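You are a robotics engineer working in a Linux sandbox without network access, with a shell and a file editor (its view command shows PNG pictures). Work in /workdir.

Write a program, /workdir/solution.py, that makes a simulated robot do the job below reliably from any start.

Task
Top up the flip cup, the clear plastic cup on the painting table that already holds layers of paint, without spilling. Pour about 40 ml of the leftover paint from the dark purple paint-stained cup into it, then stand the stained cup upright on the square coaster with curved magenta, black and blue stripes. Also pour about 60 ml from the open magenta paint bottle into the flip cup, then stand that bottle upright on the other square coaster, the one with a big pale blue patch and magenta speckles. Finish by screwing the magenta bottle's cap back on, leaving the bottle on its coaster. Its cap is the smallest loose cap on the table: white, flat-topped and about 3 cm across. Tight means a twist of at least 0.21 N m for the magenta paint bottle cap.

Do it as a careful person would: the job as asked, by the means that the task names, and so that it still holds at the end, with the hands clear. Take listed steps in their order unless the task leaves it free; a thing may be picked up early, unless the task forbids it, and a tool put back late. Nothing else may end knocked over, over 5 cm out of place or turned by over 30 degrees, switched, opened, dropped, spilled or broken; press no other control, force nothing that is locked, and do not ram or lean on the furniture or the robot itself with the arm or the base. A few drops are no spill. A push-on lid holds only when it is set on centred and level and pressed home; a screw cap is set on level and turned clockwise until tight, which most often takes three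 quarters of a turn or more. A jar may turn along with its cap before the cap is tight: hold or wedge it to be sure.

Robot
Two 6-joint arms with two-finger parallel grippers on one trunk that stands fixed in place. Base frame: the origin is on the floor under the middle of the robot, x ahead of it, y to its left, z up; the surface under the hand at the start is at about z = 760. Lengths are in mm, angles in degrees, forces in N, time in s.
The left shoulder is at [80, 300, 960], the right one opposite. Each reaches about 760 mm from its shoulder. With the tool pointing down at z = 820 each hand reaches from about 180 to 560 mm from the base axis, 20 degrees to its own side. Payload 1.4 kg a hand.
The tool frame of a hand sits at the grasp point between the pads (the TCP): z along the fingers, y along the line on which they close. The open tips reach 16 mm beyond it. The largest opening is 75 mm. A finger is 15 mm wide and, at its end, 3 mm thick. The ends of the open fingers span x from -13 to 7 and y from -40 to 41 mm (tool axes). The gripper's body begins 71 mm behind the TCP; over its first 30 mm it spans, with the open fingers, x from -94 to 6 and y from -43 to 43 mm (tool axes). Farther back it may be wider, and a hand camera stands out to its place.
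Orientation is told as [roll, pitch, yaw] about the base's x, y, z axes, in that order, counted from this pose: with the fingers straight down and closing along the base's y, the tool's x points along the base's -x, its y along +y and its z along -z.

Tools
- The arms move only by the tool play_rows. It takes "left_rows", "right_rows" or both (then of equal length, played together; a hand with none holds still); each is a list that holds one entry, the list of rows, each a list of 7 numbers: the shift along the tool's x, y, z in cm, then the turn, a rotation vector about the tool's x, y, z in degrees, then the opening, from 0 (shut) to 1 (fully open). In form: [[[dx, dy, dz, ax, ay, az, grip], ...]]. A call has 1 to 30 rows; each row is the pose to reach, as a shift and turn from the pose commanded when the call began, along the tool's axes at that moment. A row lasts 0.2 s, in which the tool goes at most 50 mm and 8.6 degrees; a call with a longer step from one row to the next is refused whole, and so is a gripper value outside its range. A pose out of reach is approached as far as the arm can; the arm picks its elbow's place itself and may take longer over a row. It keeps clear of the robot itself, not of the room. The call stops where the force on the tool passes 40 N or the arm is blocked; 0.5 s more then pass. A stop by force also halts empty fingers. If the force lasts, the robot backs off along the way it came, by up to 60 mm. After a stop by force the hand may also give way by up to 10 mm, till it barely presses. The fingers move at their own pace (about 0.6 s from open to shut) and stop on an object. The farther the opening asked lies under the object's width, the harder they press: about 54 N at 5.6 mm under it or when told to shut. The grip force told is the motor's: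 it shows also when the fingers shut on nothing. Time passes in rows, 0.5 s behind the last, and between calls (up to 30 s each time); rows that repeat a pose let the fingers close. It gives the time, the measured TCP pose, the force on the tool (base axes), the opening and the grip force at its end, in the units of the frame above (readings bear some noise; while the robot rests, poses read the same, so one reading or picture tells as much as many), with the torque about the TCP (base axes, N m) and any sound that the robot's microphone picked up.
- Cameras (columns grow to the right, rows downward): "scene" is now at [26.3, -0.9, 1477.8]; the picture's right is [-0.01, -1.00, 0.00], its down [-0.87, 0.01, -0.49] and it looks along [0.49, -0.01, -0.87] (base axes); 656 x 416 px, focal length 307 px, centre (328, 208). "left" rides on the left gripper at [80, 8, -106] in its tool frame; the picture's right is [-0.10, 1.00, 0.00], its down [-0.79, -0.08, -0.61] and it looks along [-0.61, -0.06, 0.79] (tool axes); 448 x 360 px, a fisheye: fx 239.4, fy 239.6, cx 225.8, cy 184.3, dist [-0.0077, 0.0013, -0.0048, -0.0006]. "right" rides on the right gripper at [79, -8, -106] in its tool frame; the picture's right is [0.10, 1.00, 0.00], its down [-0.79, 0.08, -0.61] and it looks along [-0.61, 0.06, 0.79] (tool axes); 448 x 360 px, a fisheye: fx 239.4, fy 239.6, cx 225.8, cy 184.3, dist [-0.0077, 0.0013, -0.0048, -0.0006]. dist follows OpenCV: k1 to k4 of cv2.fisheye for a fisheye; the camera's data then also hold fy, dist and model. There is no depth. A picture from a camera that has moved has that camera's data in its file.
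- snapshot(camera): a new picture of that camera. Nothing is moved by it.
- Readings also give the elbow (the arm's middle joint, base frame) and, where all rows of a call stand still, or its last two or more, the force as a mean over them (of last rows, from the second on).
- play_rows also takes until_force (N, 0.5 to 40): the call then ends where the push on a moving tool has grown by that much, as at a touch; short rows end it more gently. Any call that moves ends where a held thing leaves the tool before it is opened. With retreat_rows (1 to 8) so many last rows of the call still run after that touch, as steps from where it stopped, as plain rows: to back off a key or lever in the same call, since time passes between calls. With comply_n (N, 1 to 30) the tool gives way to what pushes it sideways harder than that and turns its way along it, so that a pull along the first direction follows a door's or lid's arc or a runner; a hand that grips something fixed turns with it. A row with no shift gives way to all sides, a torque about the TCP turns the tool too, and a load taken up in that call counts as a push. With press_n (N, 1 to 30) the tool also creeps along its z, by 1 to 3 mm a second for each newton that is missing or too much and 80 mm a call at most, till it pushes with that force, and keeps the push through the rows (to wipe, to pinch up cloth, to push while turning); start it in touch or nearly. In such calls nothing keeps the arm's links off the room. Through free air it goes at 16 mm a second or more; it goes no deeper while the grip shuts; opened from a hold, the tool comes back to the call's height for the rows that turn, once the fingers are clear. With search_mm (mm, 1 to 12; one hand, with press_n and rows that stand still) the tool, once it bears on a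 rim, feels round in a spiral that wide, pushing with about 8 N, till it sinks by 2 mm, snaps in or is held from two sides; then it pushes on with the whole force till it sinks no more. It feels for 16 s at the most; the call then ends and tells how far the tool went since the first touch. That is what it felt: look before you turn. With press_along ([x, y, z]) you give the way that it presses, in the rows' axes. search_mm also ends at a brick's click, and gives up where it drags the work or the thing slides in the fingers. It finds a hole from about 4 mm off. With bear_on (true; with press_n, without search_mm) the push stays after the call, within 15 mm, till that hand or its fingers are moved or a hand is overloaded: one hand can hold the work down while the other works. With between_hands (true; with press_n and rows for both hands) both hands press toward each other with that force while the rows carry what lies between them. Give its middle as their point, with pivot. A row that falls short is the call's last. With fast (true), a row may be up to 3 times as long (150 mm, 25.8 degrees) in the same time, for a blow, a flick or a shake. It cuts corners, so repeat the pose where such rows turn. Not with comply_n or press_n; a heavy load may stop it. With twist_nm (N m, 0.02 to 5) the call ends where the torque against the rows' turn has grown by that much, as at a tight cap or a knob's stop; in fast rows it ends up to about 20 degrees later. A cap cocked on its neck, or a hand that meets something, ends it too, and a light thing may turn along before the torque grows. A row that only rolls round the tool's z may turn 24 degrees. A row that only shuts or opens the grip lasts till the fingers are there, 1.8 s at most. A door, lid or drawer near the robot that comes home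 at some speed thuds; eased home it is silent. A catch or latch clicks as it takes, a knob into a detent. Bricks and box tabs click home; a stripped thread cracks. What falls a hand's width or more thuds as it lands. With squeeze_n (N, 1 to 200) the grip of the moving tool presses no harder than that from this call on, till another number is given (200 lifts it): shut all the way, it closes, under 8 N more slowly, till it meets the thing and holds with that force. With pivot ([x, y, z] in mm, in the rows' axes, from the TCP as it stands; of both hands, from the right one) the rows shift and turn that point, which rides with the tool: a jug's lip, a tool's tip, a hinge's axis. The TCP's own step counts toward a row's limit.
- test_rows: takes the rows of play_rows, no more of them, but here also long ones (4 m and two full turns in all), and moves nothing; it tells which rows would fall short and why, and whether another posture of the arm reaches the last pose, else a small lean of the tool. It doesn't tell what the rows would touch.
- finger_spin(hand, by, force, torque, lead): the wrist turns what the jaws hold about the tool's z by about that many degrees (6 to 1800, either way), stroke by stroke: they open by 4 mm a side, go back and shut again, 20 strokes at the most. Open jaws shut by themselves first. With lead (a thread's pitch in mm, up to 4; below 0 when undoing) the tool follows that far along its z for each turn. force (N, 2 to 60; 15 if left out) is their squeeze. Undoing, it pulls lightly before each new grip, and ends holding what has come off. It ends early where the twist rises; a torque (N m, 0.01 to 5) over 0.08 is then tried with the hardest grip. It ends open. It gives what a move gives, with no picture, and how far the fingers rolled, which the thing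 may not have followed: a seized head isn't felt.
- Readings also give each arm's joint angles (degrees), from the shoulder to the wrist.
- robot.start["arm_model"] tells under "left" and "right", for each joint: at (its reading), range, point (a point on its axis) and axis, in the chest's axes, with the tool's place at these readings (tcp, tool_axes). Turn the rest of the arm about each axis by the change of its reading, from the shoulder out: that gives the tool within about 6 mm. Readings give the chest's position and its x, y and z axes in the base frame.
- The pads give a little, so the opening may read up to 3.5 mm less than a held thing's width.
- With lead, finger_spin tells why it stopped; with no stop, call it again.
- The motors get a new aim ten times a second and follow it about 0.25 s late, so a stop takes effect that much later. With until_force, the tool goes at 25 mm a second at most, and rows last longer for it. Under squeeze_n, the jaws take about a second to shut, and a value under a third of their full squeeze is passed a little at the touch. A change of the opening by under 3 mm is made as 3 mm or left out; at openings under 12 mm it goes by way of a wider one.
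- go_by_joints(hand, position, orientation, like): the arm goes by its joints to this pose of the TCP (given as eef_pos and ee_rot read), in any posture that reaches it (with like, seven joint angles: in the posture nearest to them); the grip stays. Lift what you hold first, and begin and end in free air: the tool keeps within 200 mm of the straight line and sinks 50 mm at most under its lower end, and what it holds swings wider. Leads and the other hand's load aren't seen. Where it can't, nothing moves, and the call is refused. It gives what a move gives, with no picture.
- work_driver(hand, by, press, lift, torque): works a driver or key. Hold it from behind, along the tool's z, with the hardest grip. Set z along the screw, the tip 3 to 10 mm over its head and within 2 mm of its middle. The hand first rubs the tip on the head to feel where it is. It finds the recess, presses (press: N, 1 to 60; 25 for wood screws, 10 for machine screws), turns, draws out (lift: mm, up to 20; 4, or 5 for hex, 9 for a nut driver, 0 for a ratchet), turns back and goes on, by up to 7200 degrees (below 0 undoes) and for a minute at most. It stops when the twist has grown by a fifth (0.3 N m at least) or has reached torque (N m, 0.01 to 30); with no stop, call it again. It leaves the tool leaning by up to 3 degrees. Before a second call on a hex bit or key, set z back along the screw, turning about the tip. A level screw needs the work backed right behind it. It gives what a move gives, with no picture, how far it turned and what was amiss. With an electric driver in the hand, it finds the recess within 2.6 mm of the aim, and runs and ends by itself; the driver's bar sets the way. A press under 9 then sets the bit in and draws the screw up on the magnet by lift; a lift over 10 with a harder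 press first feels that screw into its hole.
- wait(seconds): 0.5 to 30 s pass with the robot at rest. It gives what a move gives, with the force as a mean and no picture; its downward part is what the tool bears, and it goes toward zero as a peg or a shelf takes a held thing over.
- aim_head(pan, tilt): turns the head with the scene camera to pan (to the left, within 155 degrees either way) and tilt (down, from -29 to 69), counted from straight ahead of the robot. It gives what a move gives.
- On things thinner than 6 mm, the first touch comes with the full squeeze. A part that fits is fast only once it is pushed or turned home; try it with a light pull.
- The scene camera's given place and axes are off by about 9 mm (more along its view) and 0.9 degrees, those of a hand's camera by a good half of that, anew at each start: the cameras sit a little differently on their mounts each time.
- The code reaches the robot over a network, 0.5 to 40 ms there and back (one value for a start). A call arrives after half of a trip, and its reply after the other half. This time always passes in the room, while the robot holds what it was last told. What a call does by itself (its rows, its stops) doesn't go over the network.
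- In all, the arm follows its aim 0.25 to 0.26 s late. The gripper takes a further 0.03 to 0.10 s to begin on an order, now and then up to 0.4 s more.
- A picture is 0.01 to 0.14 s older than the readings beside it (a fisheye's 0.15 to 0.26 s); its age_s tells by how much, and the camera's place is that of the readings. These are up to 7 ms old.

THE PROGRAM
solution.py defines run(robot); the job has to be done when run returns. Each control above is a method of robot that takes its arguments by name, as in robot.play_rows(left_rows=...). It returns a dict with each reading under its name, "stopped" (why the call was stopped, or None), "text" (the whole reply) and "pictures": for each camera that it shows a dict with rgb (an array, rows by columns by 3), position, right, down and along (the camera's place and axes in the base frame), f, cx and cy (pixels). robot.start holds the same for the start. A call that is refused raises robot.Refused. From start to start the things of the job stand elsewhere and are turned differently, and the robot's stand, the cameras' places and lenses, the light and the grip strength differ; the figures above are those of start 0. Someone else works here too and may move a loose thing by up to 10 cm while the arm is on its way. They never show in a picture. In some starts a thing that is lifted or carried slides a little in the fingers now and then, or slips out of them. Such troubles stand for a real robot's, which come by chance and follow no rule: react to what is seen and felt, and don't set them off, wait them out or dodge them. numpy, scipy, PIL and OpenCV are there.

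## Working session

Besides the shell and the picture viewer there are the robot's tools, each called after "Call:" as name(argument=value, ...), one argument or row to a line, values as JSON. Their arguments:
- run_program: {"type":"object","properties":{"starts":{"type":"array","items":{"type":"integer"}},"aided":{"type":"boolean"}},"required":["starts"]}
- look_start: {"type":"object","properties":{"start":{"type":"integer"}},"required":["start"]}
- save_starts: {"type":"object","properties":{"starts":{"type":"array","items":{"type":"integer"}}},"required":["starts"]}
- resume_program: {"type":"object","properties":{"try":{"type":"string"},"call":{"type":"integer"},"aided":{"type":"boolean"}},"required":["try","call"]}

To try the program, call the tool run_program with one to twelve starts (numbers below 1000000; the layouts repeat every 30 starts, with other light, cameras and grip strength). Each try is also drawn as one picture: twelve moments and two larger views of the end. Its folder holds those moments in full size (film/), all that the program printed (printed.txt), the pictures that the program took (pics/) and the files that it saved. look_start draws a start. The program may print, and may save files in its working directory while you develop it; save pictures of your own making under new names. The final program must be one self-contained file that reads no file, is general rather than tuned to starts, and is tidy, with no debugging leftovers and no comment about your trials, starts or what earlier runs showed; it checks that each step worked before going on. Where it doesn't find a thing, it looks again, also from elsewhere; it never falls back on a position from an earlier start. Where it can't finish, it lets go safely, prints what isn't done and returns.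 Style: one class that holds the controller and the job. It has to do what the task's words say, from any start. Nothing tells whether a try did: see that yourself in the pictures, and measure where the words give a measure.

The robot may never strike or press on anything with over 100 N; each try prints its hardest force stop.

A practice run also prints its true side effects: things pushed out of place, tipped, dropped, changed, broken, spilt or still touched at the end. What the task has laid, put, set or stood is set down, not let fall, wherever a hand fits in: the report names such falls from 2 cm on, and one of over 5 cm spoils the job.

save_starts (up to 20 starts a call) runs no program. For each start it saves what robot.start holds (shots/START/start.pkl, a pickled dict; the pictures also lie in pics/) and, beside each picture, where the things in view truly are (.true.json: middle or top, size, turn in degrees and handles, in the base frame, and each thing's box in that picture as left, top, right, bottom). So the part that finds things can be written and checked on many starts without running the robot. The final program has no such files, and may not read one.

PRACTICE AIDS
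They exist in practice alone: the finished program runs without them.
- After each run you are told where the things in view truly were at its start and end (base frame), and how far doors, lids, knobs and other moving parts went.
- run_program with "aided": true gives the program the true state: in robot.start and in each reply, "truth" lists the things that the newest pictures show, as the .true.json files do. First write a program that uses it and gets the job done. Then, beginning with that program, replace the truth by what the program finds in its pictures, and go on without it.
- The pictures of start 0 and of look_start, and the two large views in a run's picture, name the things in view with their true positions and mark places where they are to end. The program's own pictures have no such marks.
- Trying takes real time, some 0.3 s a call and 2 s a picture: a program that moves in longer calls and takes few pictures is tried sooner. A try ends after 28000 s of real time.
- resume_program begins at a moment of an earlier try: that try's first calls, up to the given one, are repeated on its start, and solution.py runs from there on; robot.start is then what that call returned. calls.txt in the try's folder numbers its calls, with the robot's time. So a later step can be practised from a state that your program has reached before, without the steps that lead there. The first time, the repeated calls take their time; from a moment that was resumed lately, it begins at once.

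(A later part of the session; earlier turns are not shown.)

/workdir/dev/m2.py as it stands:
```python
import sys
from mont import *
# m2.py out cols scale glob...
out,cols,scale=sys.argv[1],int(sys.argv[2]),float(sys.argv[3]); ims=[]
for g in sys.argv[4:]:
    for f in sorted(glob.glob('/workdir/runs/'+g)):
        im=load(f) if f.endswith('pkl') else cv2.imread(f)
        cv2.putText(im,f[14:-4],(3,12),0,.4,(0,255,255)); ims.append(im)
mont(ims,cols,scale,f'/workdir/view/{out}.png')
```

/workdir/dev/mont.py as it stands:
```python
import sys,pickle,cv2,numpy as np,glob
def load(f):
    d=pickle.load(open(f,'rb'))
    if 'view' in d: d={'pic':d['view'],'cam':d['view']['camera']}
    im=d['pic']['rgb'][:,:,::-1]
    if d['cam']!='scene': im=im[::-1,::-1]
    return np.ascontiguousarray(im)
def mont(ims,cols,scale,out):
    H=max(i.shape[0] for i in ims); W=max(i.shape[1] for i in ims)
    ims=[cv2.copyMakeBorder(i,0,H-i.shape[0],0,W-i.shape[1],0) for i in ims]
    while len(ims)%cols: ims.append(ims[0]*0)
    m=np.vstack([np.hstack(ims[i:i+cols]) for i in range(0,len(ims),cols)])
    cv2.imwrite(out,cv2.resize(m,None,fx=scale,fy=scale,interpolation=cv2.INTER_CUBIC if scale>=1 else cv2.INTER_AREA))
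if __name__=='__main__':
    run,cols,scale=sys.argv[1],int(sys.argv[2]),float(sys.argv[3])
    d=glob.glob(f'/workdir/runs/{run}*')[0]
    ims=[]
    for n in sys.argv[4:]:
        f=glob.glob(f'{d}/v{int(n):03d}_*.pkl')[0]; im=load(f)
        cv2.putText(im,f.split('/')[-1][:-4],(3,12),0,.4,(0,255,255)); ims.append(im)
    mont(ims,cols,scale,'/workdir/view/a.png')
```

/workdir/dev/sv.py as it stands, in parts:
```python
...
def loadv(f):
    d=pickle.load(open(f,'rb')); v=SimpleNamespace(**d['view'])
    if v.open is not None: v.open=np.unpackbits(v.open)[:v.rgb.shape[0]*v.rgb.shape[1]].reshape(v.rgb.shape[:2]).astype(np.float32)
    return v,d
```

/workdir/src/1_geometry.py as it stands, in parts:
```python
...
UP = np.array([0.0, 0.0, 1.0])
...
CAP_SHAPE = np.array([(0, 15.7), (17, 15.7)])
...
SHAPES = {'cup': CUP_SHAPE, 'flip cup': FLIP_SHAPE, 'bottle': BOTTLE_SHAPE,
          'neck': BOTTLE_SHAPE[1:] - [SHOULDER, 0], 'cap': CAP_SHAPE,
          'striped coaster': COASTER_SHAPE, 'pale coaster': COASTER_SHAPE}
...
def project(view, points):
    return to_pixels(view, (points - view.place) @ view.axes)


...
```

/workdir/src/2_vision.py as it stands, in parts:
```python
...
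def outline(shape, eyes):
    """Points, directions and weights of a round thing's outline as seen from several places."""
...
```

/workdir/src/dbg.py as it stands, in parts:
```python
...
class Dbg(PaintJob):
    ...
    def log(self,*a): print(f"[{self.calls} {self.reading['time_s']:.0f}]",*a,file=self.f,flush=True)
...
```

```bash
cd /workdir; cat > dev/lg.sh <<'E'
# lg.sh run from-pattern [n]
awk -v p="$2" '$0~p{f=1} f' /workdir/runs/$1/log.txt | grep -v '  pour \|\] look \|== release\|== take' | cut -c1-${4:-200} | head -${3:-80}
E
sh dev/lg.sh 019_start0 '== stand_on' 130
```

```text
[103 150] == stand_on left cup striped coaster
[105 151]   held cup err [0.4 4.1 1.4] tilt 59.6 58 w 63.7
[105 151] travel right [281.4  80.  958.5] [ 57.  13. 100.  29.  79. -14.]
[108 157]   held cup err [-0.2  4.2  1.5] tilt 59.7 58 w 63.7
[108 157] search striped coaster [38] 15 [-0.2  0.3] 0.92
[108 157] travel left [321.4 210.4 848.9] [-15.  22. 140.  22.  36.  83.]
[112 166]   held cup err [-2.4  1.6 -2.6] tilt 1.4 4 w 63.7
[114 168]   held cup err [-0.6  1.8 -2.2] tilt 1.9 4 w 63.7
[114 168]   hold cup match 0.49 dfoot [0. 0. 0.] rot [0. 0. 0.]
[114 168]   held cup err [-0.6  1.8 -2.2] tilt 1.9 4 w 63.7
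[114 168] search striped coaster [39] 15 [-0.2  0.3] 0.87
[116 169]   held cup err [-0.5  1.8 -2.2] tilt 1.9 4 w 63.7
[116 169] search striped coaster [39, 41] 15 [-0.2  0.3] 0.9
[116 169] search striped coaster [39, 41] 135 [-0.2  0.3] 0.9
[116 169] == set_down left -79
[128 182] search cup [42, 43] 15 [0.  1.2] 0.68
[128 182] travel right [ 340. -340. 1015.] [ -9.  -4. 100.  65.  86.  -9.]
[129 187] travel left [ 340.  340. 1015.] [-8. -3. 99. 66. 87. -8.]
[130 193] == pour right bottle 60
[132 194] search striped coaster [44] 10 [-7.2 -0.7] 0.45
[132 194] search striped coaster [44] 135 [-129.2  135.3] 0.56
[132 194] travel right [ 487.7 -194.3  883.1] [ 12.  28.  92.  35.  82. -16.]
[135 199] search bottle [45] 15 [2.5 1. ] 0.84
[135 199] == reach_for right bottle 35
[135 199] travel right [ 502. -199.  868.] [  2.  28. 142. -67.  57.  -8.]
[140 206] search bottle [46] 15 [-3.1 -2.1] 0.8
[143 212]   -> reach_for True 0s
[147 216]   held bottle err [-2.3 -2.1  2.1] tilt 0.6 1 w 55.8
[147 216] search striped coaster [47] 10 [-7.2 -0.7] 0.46
[147 216] search striped coaster [47] 135 [-12.2  42.3] 0.57
[147 216] == plan_pour right
[147 216]   -> plan_pour (25, 85) 0s
[147 216] travel left [544.6 164.5 976.7] [ -2.  37.  78.  47.  39. 110.]
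[150 225]   held bottle err [-2.  -1.9  2.4] tilt 0.5 1 w 55.8
[150 225] search flip cup [48] 15 [-0.3 -2.2] 0.51
[150 225] travel right [579.9 -94.7 972.2] [ 31.  29.  90.   3. 114. -41.]
[153 232]   held bottle err [-2.6 -2.6  2.3] tilt 53.0 53 w 55.8
[155 234]   held bottle err [-2.9 -2.1  2.3] tilt 53.4 53 w 55.8
[155 234]   hold bottle match 0.55 dfoot [ 2.4 -0.  -1.7] rot [ 0.   4.7 -0. ]
[155 234]   held bottle err [ 1.2 -2.8 -1. ] tilt 55.8 53 w 55.8
[155 234] search flip cup [49] 15 [-0.3 -3. ] 0.5
[220 273] travel left [ 340.  340. 1015.] [-8. -3. 98. 66. 87. -8.]
[221 279] == stand_on right bottle pale coaster
[223 280]   held bottle err [ 1.9 -5.1 -0.5] tilt 54.7 52 w 55.4
[223 280] search striped coaster [82] 10 [-7.2 -0.7] 0.46
[223 280] search striped coaster [82] 135 [ 53.8 132.3] 0.57
[223 280] travel left [459.7 127.4 880.3] [ 5. 45. 80. 48. 38. 17.]
[226 285]   held bottle err [ 2.1 -5.2 -1.2] tilt 54.7 52 w 55.4
[226 285] search pale coaster [83] 15 [-0.2  3.3] 0.85
[228 287]   held bottle err [ 2.1 -5.2 -1. ] tilt 54.7 52 w 55.4
[228 287] search pale coaster [83, 84] 15 [-0.2  0.3] 0.89
[228 287] search pale coaster [83, 84] 135 [-0.2  0.3] 0.89
[228 287] travel right [429.3   1.  918.3] [ 51.  23. 135. -61. 130.   6.]
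[232 295]   held bottle err [ 0.6 -1.1 -1. ] tilt 0.4 5 w 55.4
[234 296]   held bottle err [ 0.8 -1.1 -0.3] tilt 0.1 5 w 55.4
[234 296]   hold bottle match 0.76 dfoot [-4.   0.   5.5] rot [-0.  -4.7 -0. ]
[234 296]   held bottle err [-0.2 -1.3  2.6] tilt 4.6 5 w 55.4
[234 296] search pale coaster [85] 15 [-3.2  3.3] 0.78
[236 298]   held bottle err [-0.3 -1.3  2.5] tilt 4.6 5 w 55.4
[236 298] search pale coaster [85, 87] 15 [-3.2  3.3] 0.78
[236 298] search pale coaster [85, 87] 135 [-3.2  3.3] 0.78
[236 298] == set_down right 11
[248 310] search bottle [88, 89] 15 [-0.8 -0.3] 0.77
[248 310] travel right [ 340. -340. 1015.] [ -9.  -4. 100.  65.  87.  -9.]
[249 315] travel left [ 340.  340. 1015.] [-8. -3. 99. 66. 87. -8.]
[250 318] == close_bottle
[252 319] search striped coaster [90] 10 [-7.2 -0.7] 0.46
[252 319] search striped coaster [90] 135 [-129.2  135.3] 0.57
[252 319] search pale coaster [90] 10 [-4.2  2.3] 0.56
[252 319] search pale coaster [90] 135 [ 8.8 84.3] 0.58
[252 319] travel right [ 365.  -149.2  904.6] [ 27.  18. 100.  52.  87. -18.]
[255 324] search cap [91] 15 [-1.5 -0.8] 0.67
[255 324] == reach_for right cap 18
[255 324] travel right [ 408.9 -108.4  860. ] [ 29.  20. 110.  24.  94.  10.]
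[260 329] search cap [92] 15 [-1.1 -1.1] 0.63
[263 332] search cap [93] 15 [-1.3 -0.8] 0.5
[265 334] search cap [93, 94] 15 [-1.8 -0.6] 0.44
[265 334] search cap [93, 94] 135 [-102.3  -55.1] 0.5
[270 341]   -> reach_for True 2s
[271 343] travel right [ 340. -340. 1015.] [ -9.  -4. 100.  65.  87.  -9.]
[272 348] == steady_bottle
[274 348]   held cap err [-0.2 -2.6 -1.6] tilt 7.2 7 w 30.4
[274 348] search striped coaster [95] 10 [-7.2 -0.7] 0.46
[274 348] search striped coaster [95] 135 [ 62.8 129.3] 0.58
[274 348] search pale coaster [95] 10 [-7.2  5.3] 0.56
[274 348] search pale coaster [95] 135 [ 8.8 84.3] 0.57
[274 348] travel left [361.8  65.  892.5] [ 37.  16. 107.  33.  86.  -8.]
[277 353]   held cap err [-0.1 -2.7 -1.3] tilt 7.2 7 w 30.4
[277 353] search bottle [96] 15 [ 1.2 -2.3] 0.86
[277 353] == reach_for left bottle -7
[277 353] travel left [356.1  11.7 852. ] [ 60.  22. 139. -41. 137.  24.]
[284 362]   held cap err [ 0.4 -2.7 -1.7] tilt 7.1 7 w 30.4
[284 362] search bottle [97] 15 [10.6 -1.3] 0.77
[288 368]   -> reach_for True 0s
[289 369] == seat_cap
[289 369] travel right [449.2   0.4 990.5] [ 35.  42.  44.  71.  75. -34.]
[296 379]   held cap err [-0.7 -1.6 -0.2] tilt 0.5 0 w 30.4
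[296 379]   hold cap match 0.27 dfoot [0. 0. 0.] rot [0. 0. 0.]
[296 379]   held cap err [-0.7 -1.6 -0.2] tilt 0.5 0 w 30.4
[296 379]   mouth [438.    1.4 937. ] [-11.8  -0.9   0. ] [-0.2 -1.3]
[300 383]   held cap err [-0.6 -0.5 -0.3] tilt 0.1 0 w 30.4
[300 383]   hold cap match 0.31 dfoot [0. 0. 0.] rot [0. 0. 0.]
[300 383]   held cap err [-0.6 -0.5 -0.3] tilt 0.1 0 w 30.4
[300 383]   mouth [437.3   0.5 937. ] [-0.7 -0.9  0. ] [-0.9 -2.2]
[302 404] >> play_rows None ['the right tool went since the first touch: [0.5, 0.5, 1.1]']
[311 418]   held cap err [-0.5 -0.9 -1.1] tilt 5.5 5 w 30.4
[311 418]   hold cap match 0.33 dfoot [0. 0. 0.] rot [0. 0. 0.]
[311 418]   held cap err [-0.5 -0.9 -1.1] tilt 5.5 5 w 30.4
[311 418]   mouth [436.3   2.2 937. ] [-1.1  1.8  0. ] [0.1 1.6]
[318 425]   held cap err [-0.1 -1.3 -0.3] tilt 2.4 6 w 30.4
[318 425]   hold cap match 0.45 dfoot [0. 0. 0.] rot [0. 0. 0.]
[318 425]   held cap err [-0.1 -1.3 -0.3] tilt 2.4 6 w 30.4
[318 425]   mouth [437.   -0.1 937. ] [ 0.7 -2.3  0. ] [-0.2 -1.8]
[324 448] >> play_rows None ['the right tool went since the first touch: [-1.6, 0.2, 0.1]']
[325 450] >> play_rows None ['right hand out of reach, approached as far as the arm can: row 5 (row 5: the arm would meet the other arm; short by 12.0 mm and 2.0 degrees)']
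[334 463]   held cap err [-0.2 -1.2 -1.4] tilt 0.2 8 w 30.4
[334 463]   hold cap match 0.0 dfoot [0. 0. 0.] rot [0. 0. 0.]
[334 463]   held cap err [-0.2 -1.2 -1.4] tilt 0.2 8 w 30.4
[334 463]   mouth [431.5  -3.  937. ] [-5.5 -2.9  0. ] [-2.7 -1.7]
[338 467]   held cap err [ 0.2 -0.9 -1. ] tilt 0.2 8 w 30.4
[338 467]   hold cap match 0.03 dfoot [0. 0. 0.] rot [0. 0. 0.]
[338 467]   held cap err [ 0.2 -0.9 -1. ] tilt 0.2 8 w 30.4
[338 467]   mouth [433.   -1.2 937. ] [1.5 1.8 0. ] [-2.2  0.2]
[344 492] >> play_rows None ['the right tool went since the first touch: [1.1, -0.9, -3.8]']
[345 495] >> play_rows None ['right hand out of reach, approached as far as the arm can: row 13 (row 13: the arm would meet the other arm; short by 10.0 mm and 1.0 degrees)']
[354 510]   held cap err [ 0.3 -0.5 -1.8] tilt 0.5 1 w 30.4
[354 510]   hold cap match 0.35 dfoot [0. 0. 0.] rot [0. 0. 0.]
[354 510]   held cap err [ 0.3 -0.5 -1.8] tilt 0.5 1 w 30.4
[354 510]   mouth [433.4  -0.  937. ] [0.4 1.2 0. ] [-0.8  1.3]
[361 516]   held cap err [-0.5 -0.5 -1.8] tilt 0.2 2 w 30.4
```

```bash
cd /workdir && F='held cap\|coaster'; sh dev/lg.sh 019_start0 '^.361' 300 | grep -v "coaster" | uniq -f2 | head -42; for s in 1 2 3; do echo START $s; sh dev/lg.sh 019_start$s '== steady_bottle' 300 | grep -v "coaster\|hold cap" | uniq -f2 | head -24; done
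```

```text
[361 516]   held cap err [-0.5 -0.5 -1.8] tilt 0.2 2 w 30.4
[361 516]   hold cap match 0.4 dfoot [0. 0. 0.] rot [0. 0. 0.]
[361 516]   held cap err [-0.5 -0.5 -1.8] tilt 0.2 2 w 30.4
[361 516]   mouth [433.4  -2.  937. ] [ 0.  -1.9  0. ] [-1.8 -0.6]
[364 537] >> play_rows None ["right hand out of reach, approached as far as the arm can: row 5 (row 5: the arm would meet the robot's body; short by 0.0 mm and 0.0 degrees)", 'the right tool went sinc
[366 540]   -> seat_cap [436.7   0.7 923.8] 5s
[366 540] == screw
[367 544] >> play_rows None ['right hand out of reach, approached as far as the arm can: row 15 (row 15: the arm would meet the other arm; short by 0.0 mm and 5.0 degrees)']
[368 545]   swivel -8 50.8 True [-0.8 -0.6 -1.5] [-2.4, -2.6, 10.1] [-0.09, 0.03, 0.08] 30.4
[371 551]   swivel 72 -48.9 False [  7.4   6.2 -15.7] [-1.7, 0.4, 1.6] [-0.03, 0.1, -0.27] 43.2
[377 560] >> play_rows stopped in row 16 (right hand): the torque grew by the amount asked; the commanded pose is now the measured one ['right hand out of reach, approached as far as the arm can: row 
[378 562]   swivel -8 55.5 True [-5.4 -7.4 -1.4] [0.5, -0.2, 0.1] [-0.03, 0.03, 0.12] 30.4
[381 568]   swivel 72 -55.5 False [-1.   2.7 -1.3] [-2.6, -1.8, -1.0] [0.01, 0.0, -0.03] 43.6
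[384 575] >> play_rows None ['right hand out of reach, approached as far as the arm can: row 13 (row 13: the arm would meet the other arm; short by 0.0 mm and 4.0 degrees)']
[385 576]   swivel -8 48.9 True [ 4.  -2.6 -0.7] [-2.2, -2.8, 0.0] [0.04, -0.07, 0.08] 29.4
[388 582]   swivel 72 -48.5 False [-5.3  3.1 -1.8] [-7.7, -4.5, -2.6] [-0.01, -0.1, -0.08] 43.6
[392 589] >> play_rows None ['right hand out of reach, approached as far as the arm can: row 13 (row 13: the arm would meet the other arm; short by 0.0 mm and 4.0 degrees)']
[393 591]   swivel -8 49.5 True [ 3.7 -3.1  1. ] [-3.7, -4.4, 0.8] [0.05, -0.02, 0.05] 29.0
[396 596]   swivel 72 -48.7 False [-4.1  4.9 -5.3] [-4.1, -1.2, -0.3] [0.0, -0.04, -0.06] 43.2
[399 603] >> play_rows None ['right hand out of reach, approached as far as the arm can: row 13 (row 13: the arm would meet the other arm; short by 0.0 mm and 4.0 degrees)']
[400 605]   swivel -8 49.9 True [ 1.8 -3.4 -0.7] [-3.1, -3.3, 0.6] [0.14, -0.04, 0.08] 29.4
[403 611]   swivel 72 -49.5 False [-2.9  3.2 -2.8] [-6.0, -1.8, -1.3] [0.01, -0.03, -0.04] 43.6
[407 618] >> play_rows stopped in row 8 (right hand): the torque grew by the amount asked; the commanded pose is now the measured one ['stopped in row 8 (right hand): the torque grew by the amount ask
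[408 620]   swivel -8 24.7 True [ 1.5 -1.8 -0.6] [-0.2, -0.3, 0.2] [-0.01, 0.03, -0.08] 29.4
[411 624]   swivel 72 -24.8 False [-0.5  0.9  0.2] [-7.5, -4.5, -2.8] [-0.06, -0.04, -0.02] 43.2
[413 628] >> play_rows stopped in row 3 (right hand): the torque grew by the amount asked; the commanded pose is now the measured one ['stopped in row 3 (right hand): the torque grew by the amount ask
[414 629]   swivel -8 2.4 True [-0.5  1.5  0.6] [-0.8, -0.5, 0.1] [0.02, -0.05, 0.01] 28.1
[417 632]   swivel 72 -2.0 False [-1.   0.6  0.8] [-5.5, -2.9, -2.3] [-0.02, -0.08, -0.05] 43.9
[419 636] >> play_rows stopped in row 3 (right hand): the torque grew by the amount asked; the commanded pose is now the measured one ['stopped in row 3 (right hand): the torque grew by the amount ask
[420 637]   swivel -8 4.1 True [-0.6  1.   0.4] [-3.6, -2.1, -1.2] [0.06, -0.08, -0.11] 27.7
[420 637]   -> screw 285.8296485436623 0s
[423 642] travel right [ 340. -340. 1015.] [ -9.  -4. 100.  65.  87.  -9.]
[427 650] travel left [ 340.  340. 1015.] [-8. -3. 99. 66. 87. -7.]
[428 655] PRINT The job is done.
START 1
[286 359] == steady_bottle
[288 360]   held cap err [ 0.1 -0.7 -0.7] tilt 6.9 7 w 30.4
[288 360] travel left [348.1  50.6 894.6] [ 40.  15. 108.  34.  86.  -5.]
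[291 365]   held cap err [ 0.3 -1.  -0.3] tilt 6.7 7 w 30.4
[291 365] search bottle [103] 15 [ 1.5 -2.7] 0.85
[291 365] == reach_for left bottle -31
[291 365] travel left [350.   32.3 852. ] [ 48.  17. 155. -61. 104.   6.]
[299 374]   held cap err [-0.5 -1.4 -0.6] tilt 6.7 6 w 30.4
[299 374] search bottle [104] 15 [ 5.8 -4.8] 0.76
[305 383]   -> reach_for True 0s
[306 384] == seat_cap
[306 384] travel right [427.6 -16.9 987.1] [ 34.  41.  47.  80.  67. -62.]
[315 397]   held cap err [-0.4 -2.   0. ] tilt 0.2 1 w 30.4
[315 397]   mouth [427.2 -13.5 937. ] [0. 0. 0.] [ 6.8 -2.8]
[322 404]   held cap err [ 0.1 -0.9 -0.3] tilt 0.3 1 w 30.4
[322 404]   mouth [427.2 -13.5 937. ] [0. 0. 0.] [ 6.8 -2.8]
[325 425] >> play_rows None ['the right tool went since the first touch: [-1.1, -0.6, 0.8]']
[326 426] >> play_rows None ['right hand out of reach, approached as far as the arm can: row 3 (row 3: the arm would meet the other arm; short by 5.0 mm and 3.0 degrees)']
[335 437]   held cap err [ 0.2 -1.3 -0.7] tilt 0.4 1 w 30.4
[335 437]   mouth [427.2 -13.5 937. ] [0. 0. 0.] [ 5.8 -3.8]
[339 441]   held cap err [ 0.  -1.  -0.2] tilt 0.1 1 w 30.4
[339 441]   mouth [427.2 -13.5 937. ] [0. 0. 0.] [ 5.8 -3.8]
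[345 463] >> play_rows None ['the right tool went since the first touch: [1.0, 1.8, 0.2]']
[354 474]   held cap err [ 0.8 -0.6 -1.5] tilt 3.1 2 w 30.6
START 2
[296 366] == steady_bottle
[298 367]   held cap err [ 1.3 -2.7 -0.4] tilt 6.9 5 w 30.6
[298 367] travel left [424.4  82.3 884.4] [12. 50. 70. 65. 37.  5.]
[301 373]   held cap err [ 1.5 -2.9 -0. ] tilt 6.8 5 w 30.6
[301 373] search bottle [104] 15 [-1.6 -2.6] 0.79
[301 373] == reach_for left bottle -111
[301 373] travel left [395.7  41.2 852. ] [  17.   45.   88.   58.   18. -101.]
[306 382]   held cap err [ 0.8 -3.1 -0.5] tilt 6.7 5 w 30.6
[306 382] search bottle [105] 15 [0.9 0.5] 0.81
[312 390]   -> reach_for True 1s
[313 391] == seat_cap
[313 391] travel right [368.3 -40.4 986.4] [ 37.  23.  76.  67.  68. -56.]
[318 401]   held cap err [-0.9 -1.3  1.2] tilt 0.2 1 w 30.6
[318 401]   mouth [364.3 -46.  937. ] [ -3.5 -11.    0. ] [  0.4 -11.5]
[322 404]   held cap err [ 0.1 -1.5  0.3] tilt 0.2 1 w 30.6
[322 404]   mouth [364.3 -46.  937. ] [0. 0. 0.] [  0.4 -11.5]
[326 425] >> play_rows None ['the right tool went since the first touch: [-1.2, 3.0, -1.7]']
[333 435]   held cap err [-0.3 -0.7 -0.8] tilt 0.2 1 w 30.6
[333 435]   mouth [351.3 -48.5 937. ] [-13.   -2.5   0. ] [-6.6 -8. ]
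[337 439]   held cap err [-0.4 -0.4 -0.6] tilt 0.2 1 w 30.6
[337 439]   mouth [348.6 -52.7 937. ] [-2.6 -4.1  0. ] [-10.2 -12.2]
[340 460] >> play_rows None ['the right tool went since the first touch: [-0.2, 3.4, -3.0]']
[349 475]   held cap err [-0.1 -0.5 -0.2] tilt 1.0 2 w 30.6
[349 475]   held cap err [-1.9 16.9 13.2] tilt 12.5 2 w 30.6
START 3
[329 412] == steady_bottle
[331 413]   held cap err [ 0.4 -1.3 -0.8] tilt 7.2 7 w 30.6
[331 413] travel left [307.3  28.6 891.1] [ 47.  12. 111.  33.  85. -12.]
[334 418]   held cap err [ 0.5 -1.5 -1.3] tilt 7.1 7 w 30.6
[334 418] search bottle [115] 15 [ 1.6 -3.1] 0.87
[334 418] == reach_for left bottle -55
[334 418] travel left [309.9  19.8 852. ] [ 44.  14. 160. -63.  80.  -3.]
[342 427]   held cap err [-0.4 -1.6 -1.1] tilt 7.0 7 w 30.6
[342 427] search bottle [116] 15 [ 3.4 -6.5] 0.78
[344 432]   -> reach_for True 0s
[345 433] == seat_cap
[345 433] travel right [359.5 -55.9 989.4] [ 35.  14.  87.  59.  73. -30.]
[352 443]   held cap err [ 0.8 -2.3 -0.5] tilt 0.4 0 w 30.6
[352 443]   mouth [359.7 -58.4 937. ] [-0.8 -5.2  0. ] [  1.6 -12.7]
[356 447]   held cap err [ 0.6 -2.6 -0.3] tilt 0.1 0 w 30.6
[356 447]   mouth [359.9 -62.  937. ] [ 0.2 -3.6  0. ] [  1.9 -16.3]
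[359 467] >> play_rows None ['the right tool went since the first touch: [-0.8, 1.1, -0.7]']
[368 478]   held cap err [ 0.2 -1.5 -0.6] tilt 0.5 0 w 30.6
[368 478]   mouth [362.4 -60.3 937. ] [2.4 1.8 0. ] [  3.3 -15.6]
[372 481]   held cap err [ 0.1 -2.5 -0.1] tilt 0.4 1 w 30.6
[372 481]   mouth [361.6 -63.8 937. ] [-0.8 -3.5  0. ] [  2.5 -19.1]
[375 501] >> play_rows None ['the right tool went since the first touch: [1.5, 2.3, -0.6]']
[384 515]   held cap err [ 1.5 -1.9 -1.5] tilt 0.2 5 w 31.0
[384 515]   mouth [361.6 -63.8 937. ] [0. 0. 0.] [  8.5 -14.1]
```

```bash
cd /workdir/dev && python3 m2.py a 4 1 '019_start0/v09[3789]*' '019_start0/v10[0-3]*'
```

```text
(no output)
```

View /workdir/view/a.png

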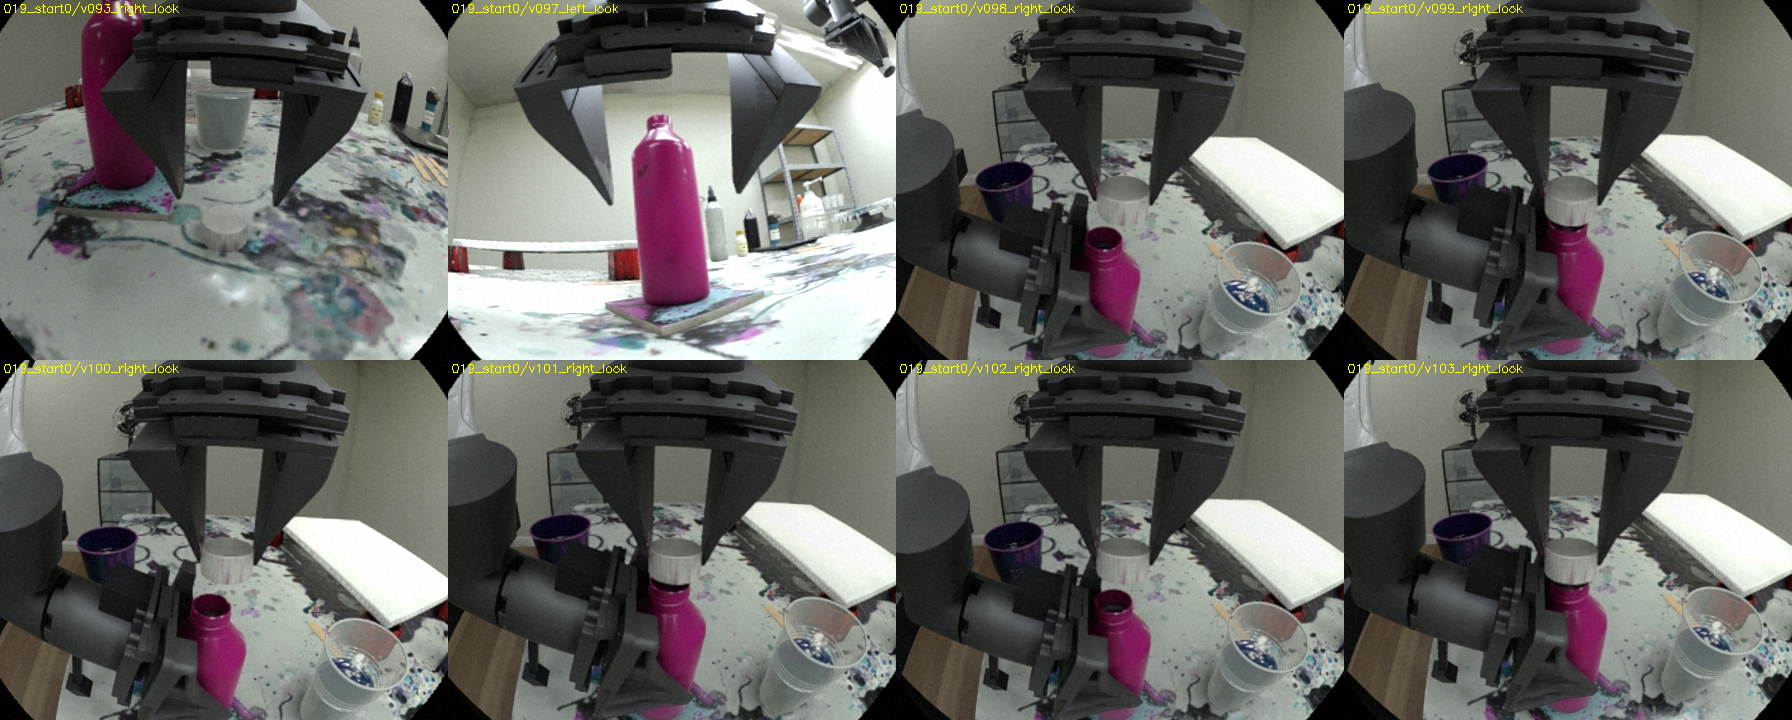

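```bash
cd /workdir/dev && cat >> sv.py <<'E'
def draw(im,v,shape,foot,axes=np.eye(3),c=(0,255,0),o=(0,0),k=1):
    P,D,W=outline(shape,((v.place-foot)@axes)[None])
    for p in project(v,foot+P[0][W[0]>0]@axes.T): cv2.circle(im,tuple((((p-o)+.5)*k-.5).round().astype(int).tolist()),1,c,-1)
def zoom(v,centre,half,k,mask=None):
    o=(np.array(centre)-half).astype(int); im=cv2.getRectSubPix(np.ascontiguousarray(v.rgb[:,:,::-1]),(2*half,2*half),tuple((o+half-.5).tolist()))
    if mask is not None:
        m=cv2.getRectSubPix(mask.astype(np.float32),(2*half,2*half),tuple((o+half-.5).tolist())); im[m<.5]=im[m<.5]*.6+np.array([70,0,0])
    return cv2.resize(im,None,fx=k,fy=k,interpolation=cv2.INTER_CUBIC),o
E
cat > t31.py <<'E'
from sv import *
ims=[]
for s,ns in ((0,(98,99)),(1,(105,106)),(2,(106,107)),(3,(117,118))):
  for n in ns:
    v,d=loadv(glob.glob(f'../runs/019_start{s}/v{n:03d}*')[0]); h,(p,a),w=d['held']['right']
    im,o=zoom(v,(226,140),75,3,v.open)
    draw(im,v,CAP_SHAPE,p+a@h.foot,a@h.axes,(0,255,255),o,3); draw(im,v,SHAPES['neck'],d['things']['bottle']+127*UP,np.eye(3),(0,255,0),o,3)
    ims.append(np.ascontiguousarray(im[::-1,::-1])); print(s,n,v.registered,getattr(v,'support',0))
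mont(ims,4,1,'../view/a.png')
E
python3 t31.py
```

```text
0 98 True (np.int64(29), 34)
0 99 True (np.int64(26), 29)
1 105 True (np.int64(31), 40)
1 106 True (np.int64(33), 39)
2 106 True (np.int64(20), 34)
2 107 True (np.int64(20), 41)
3 117 True (np.int64(23), 27)
3 118 True (np.int64(24), 26)
```

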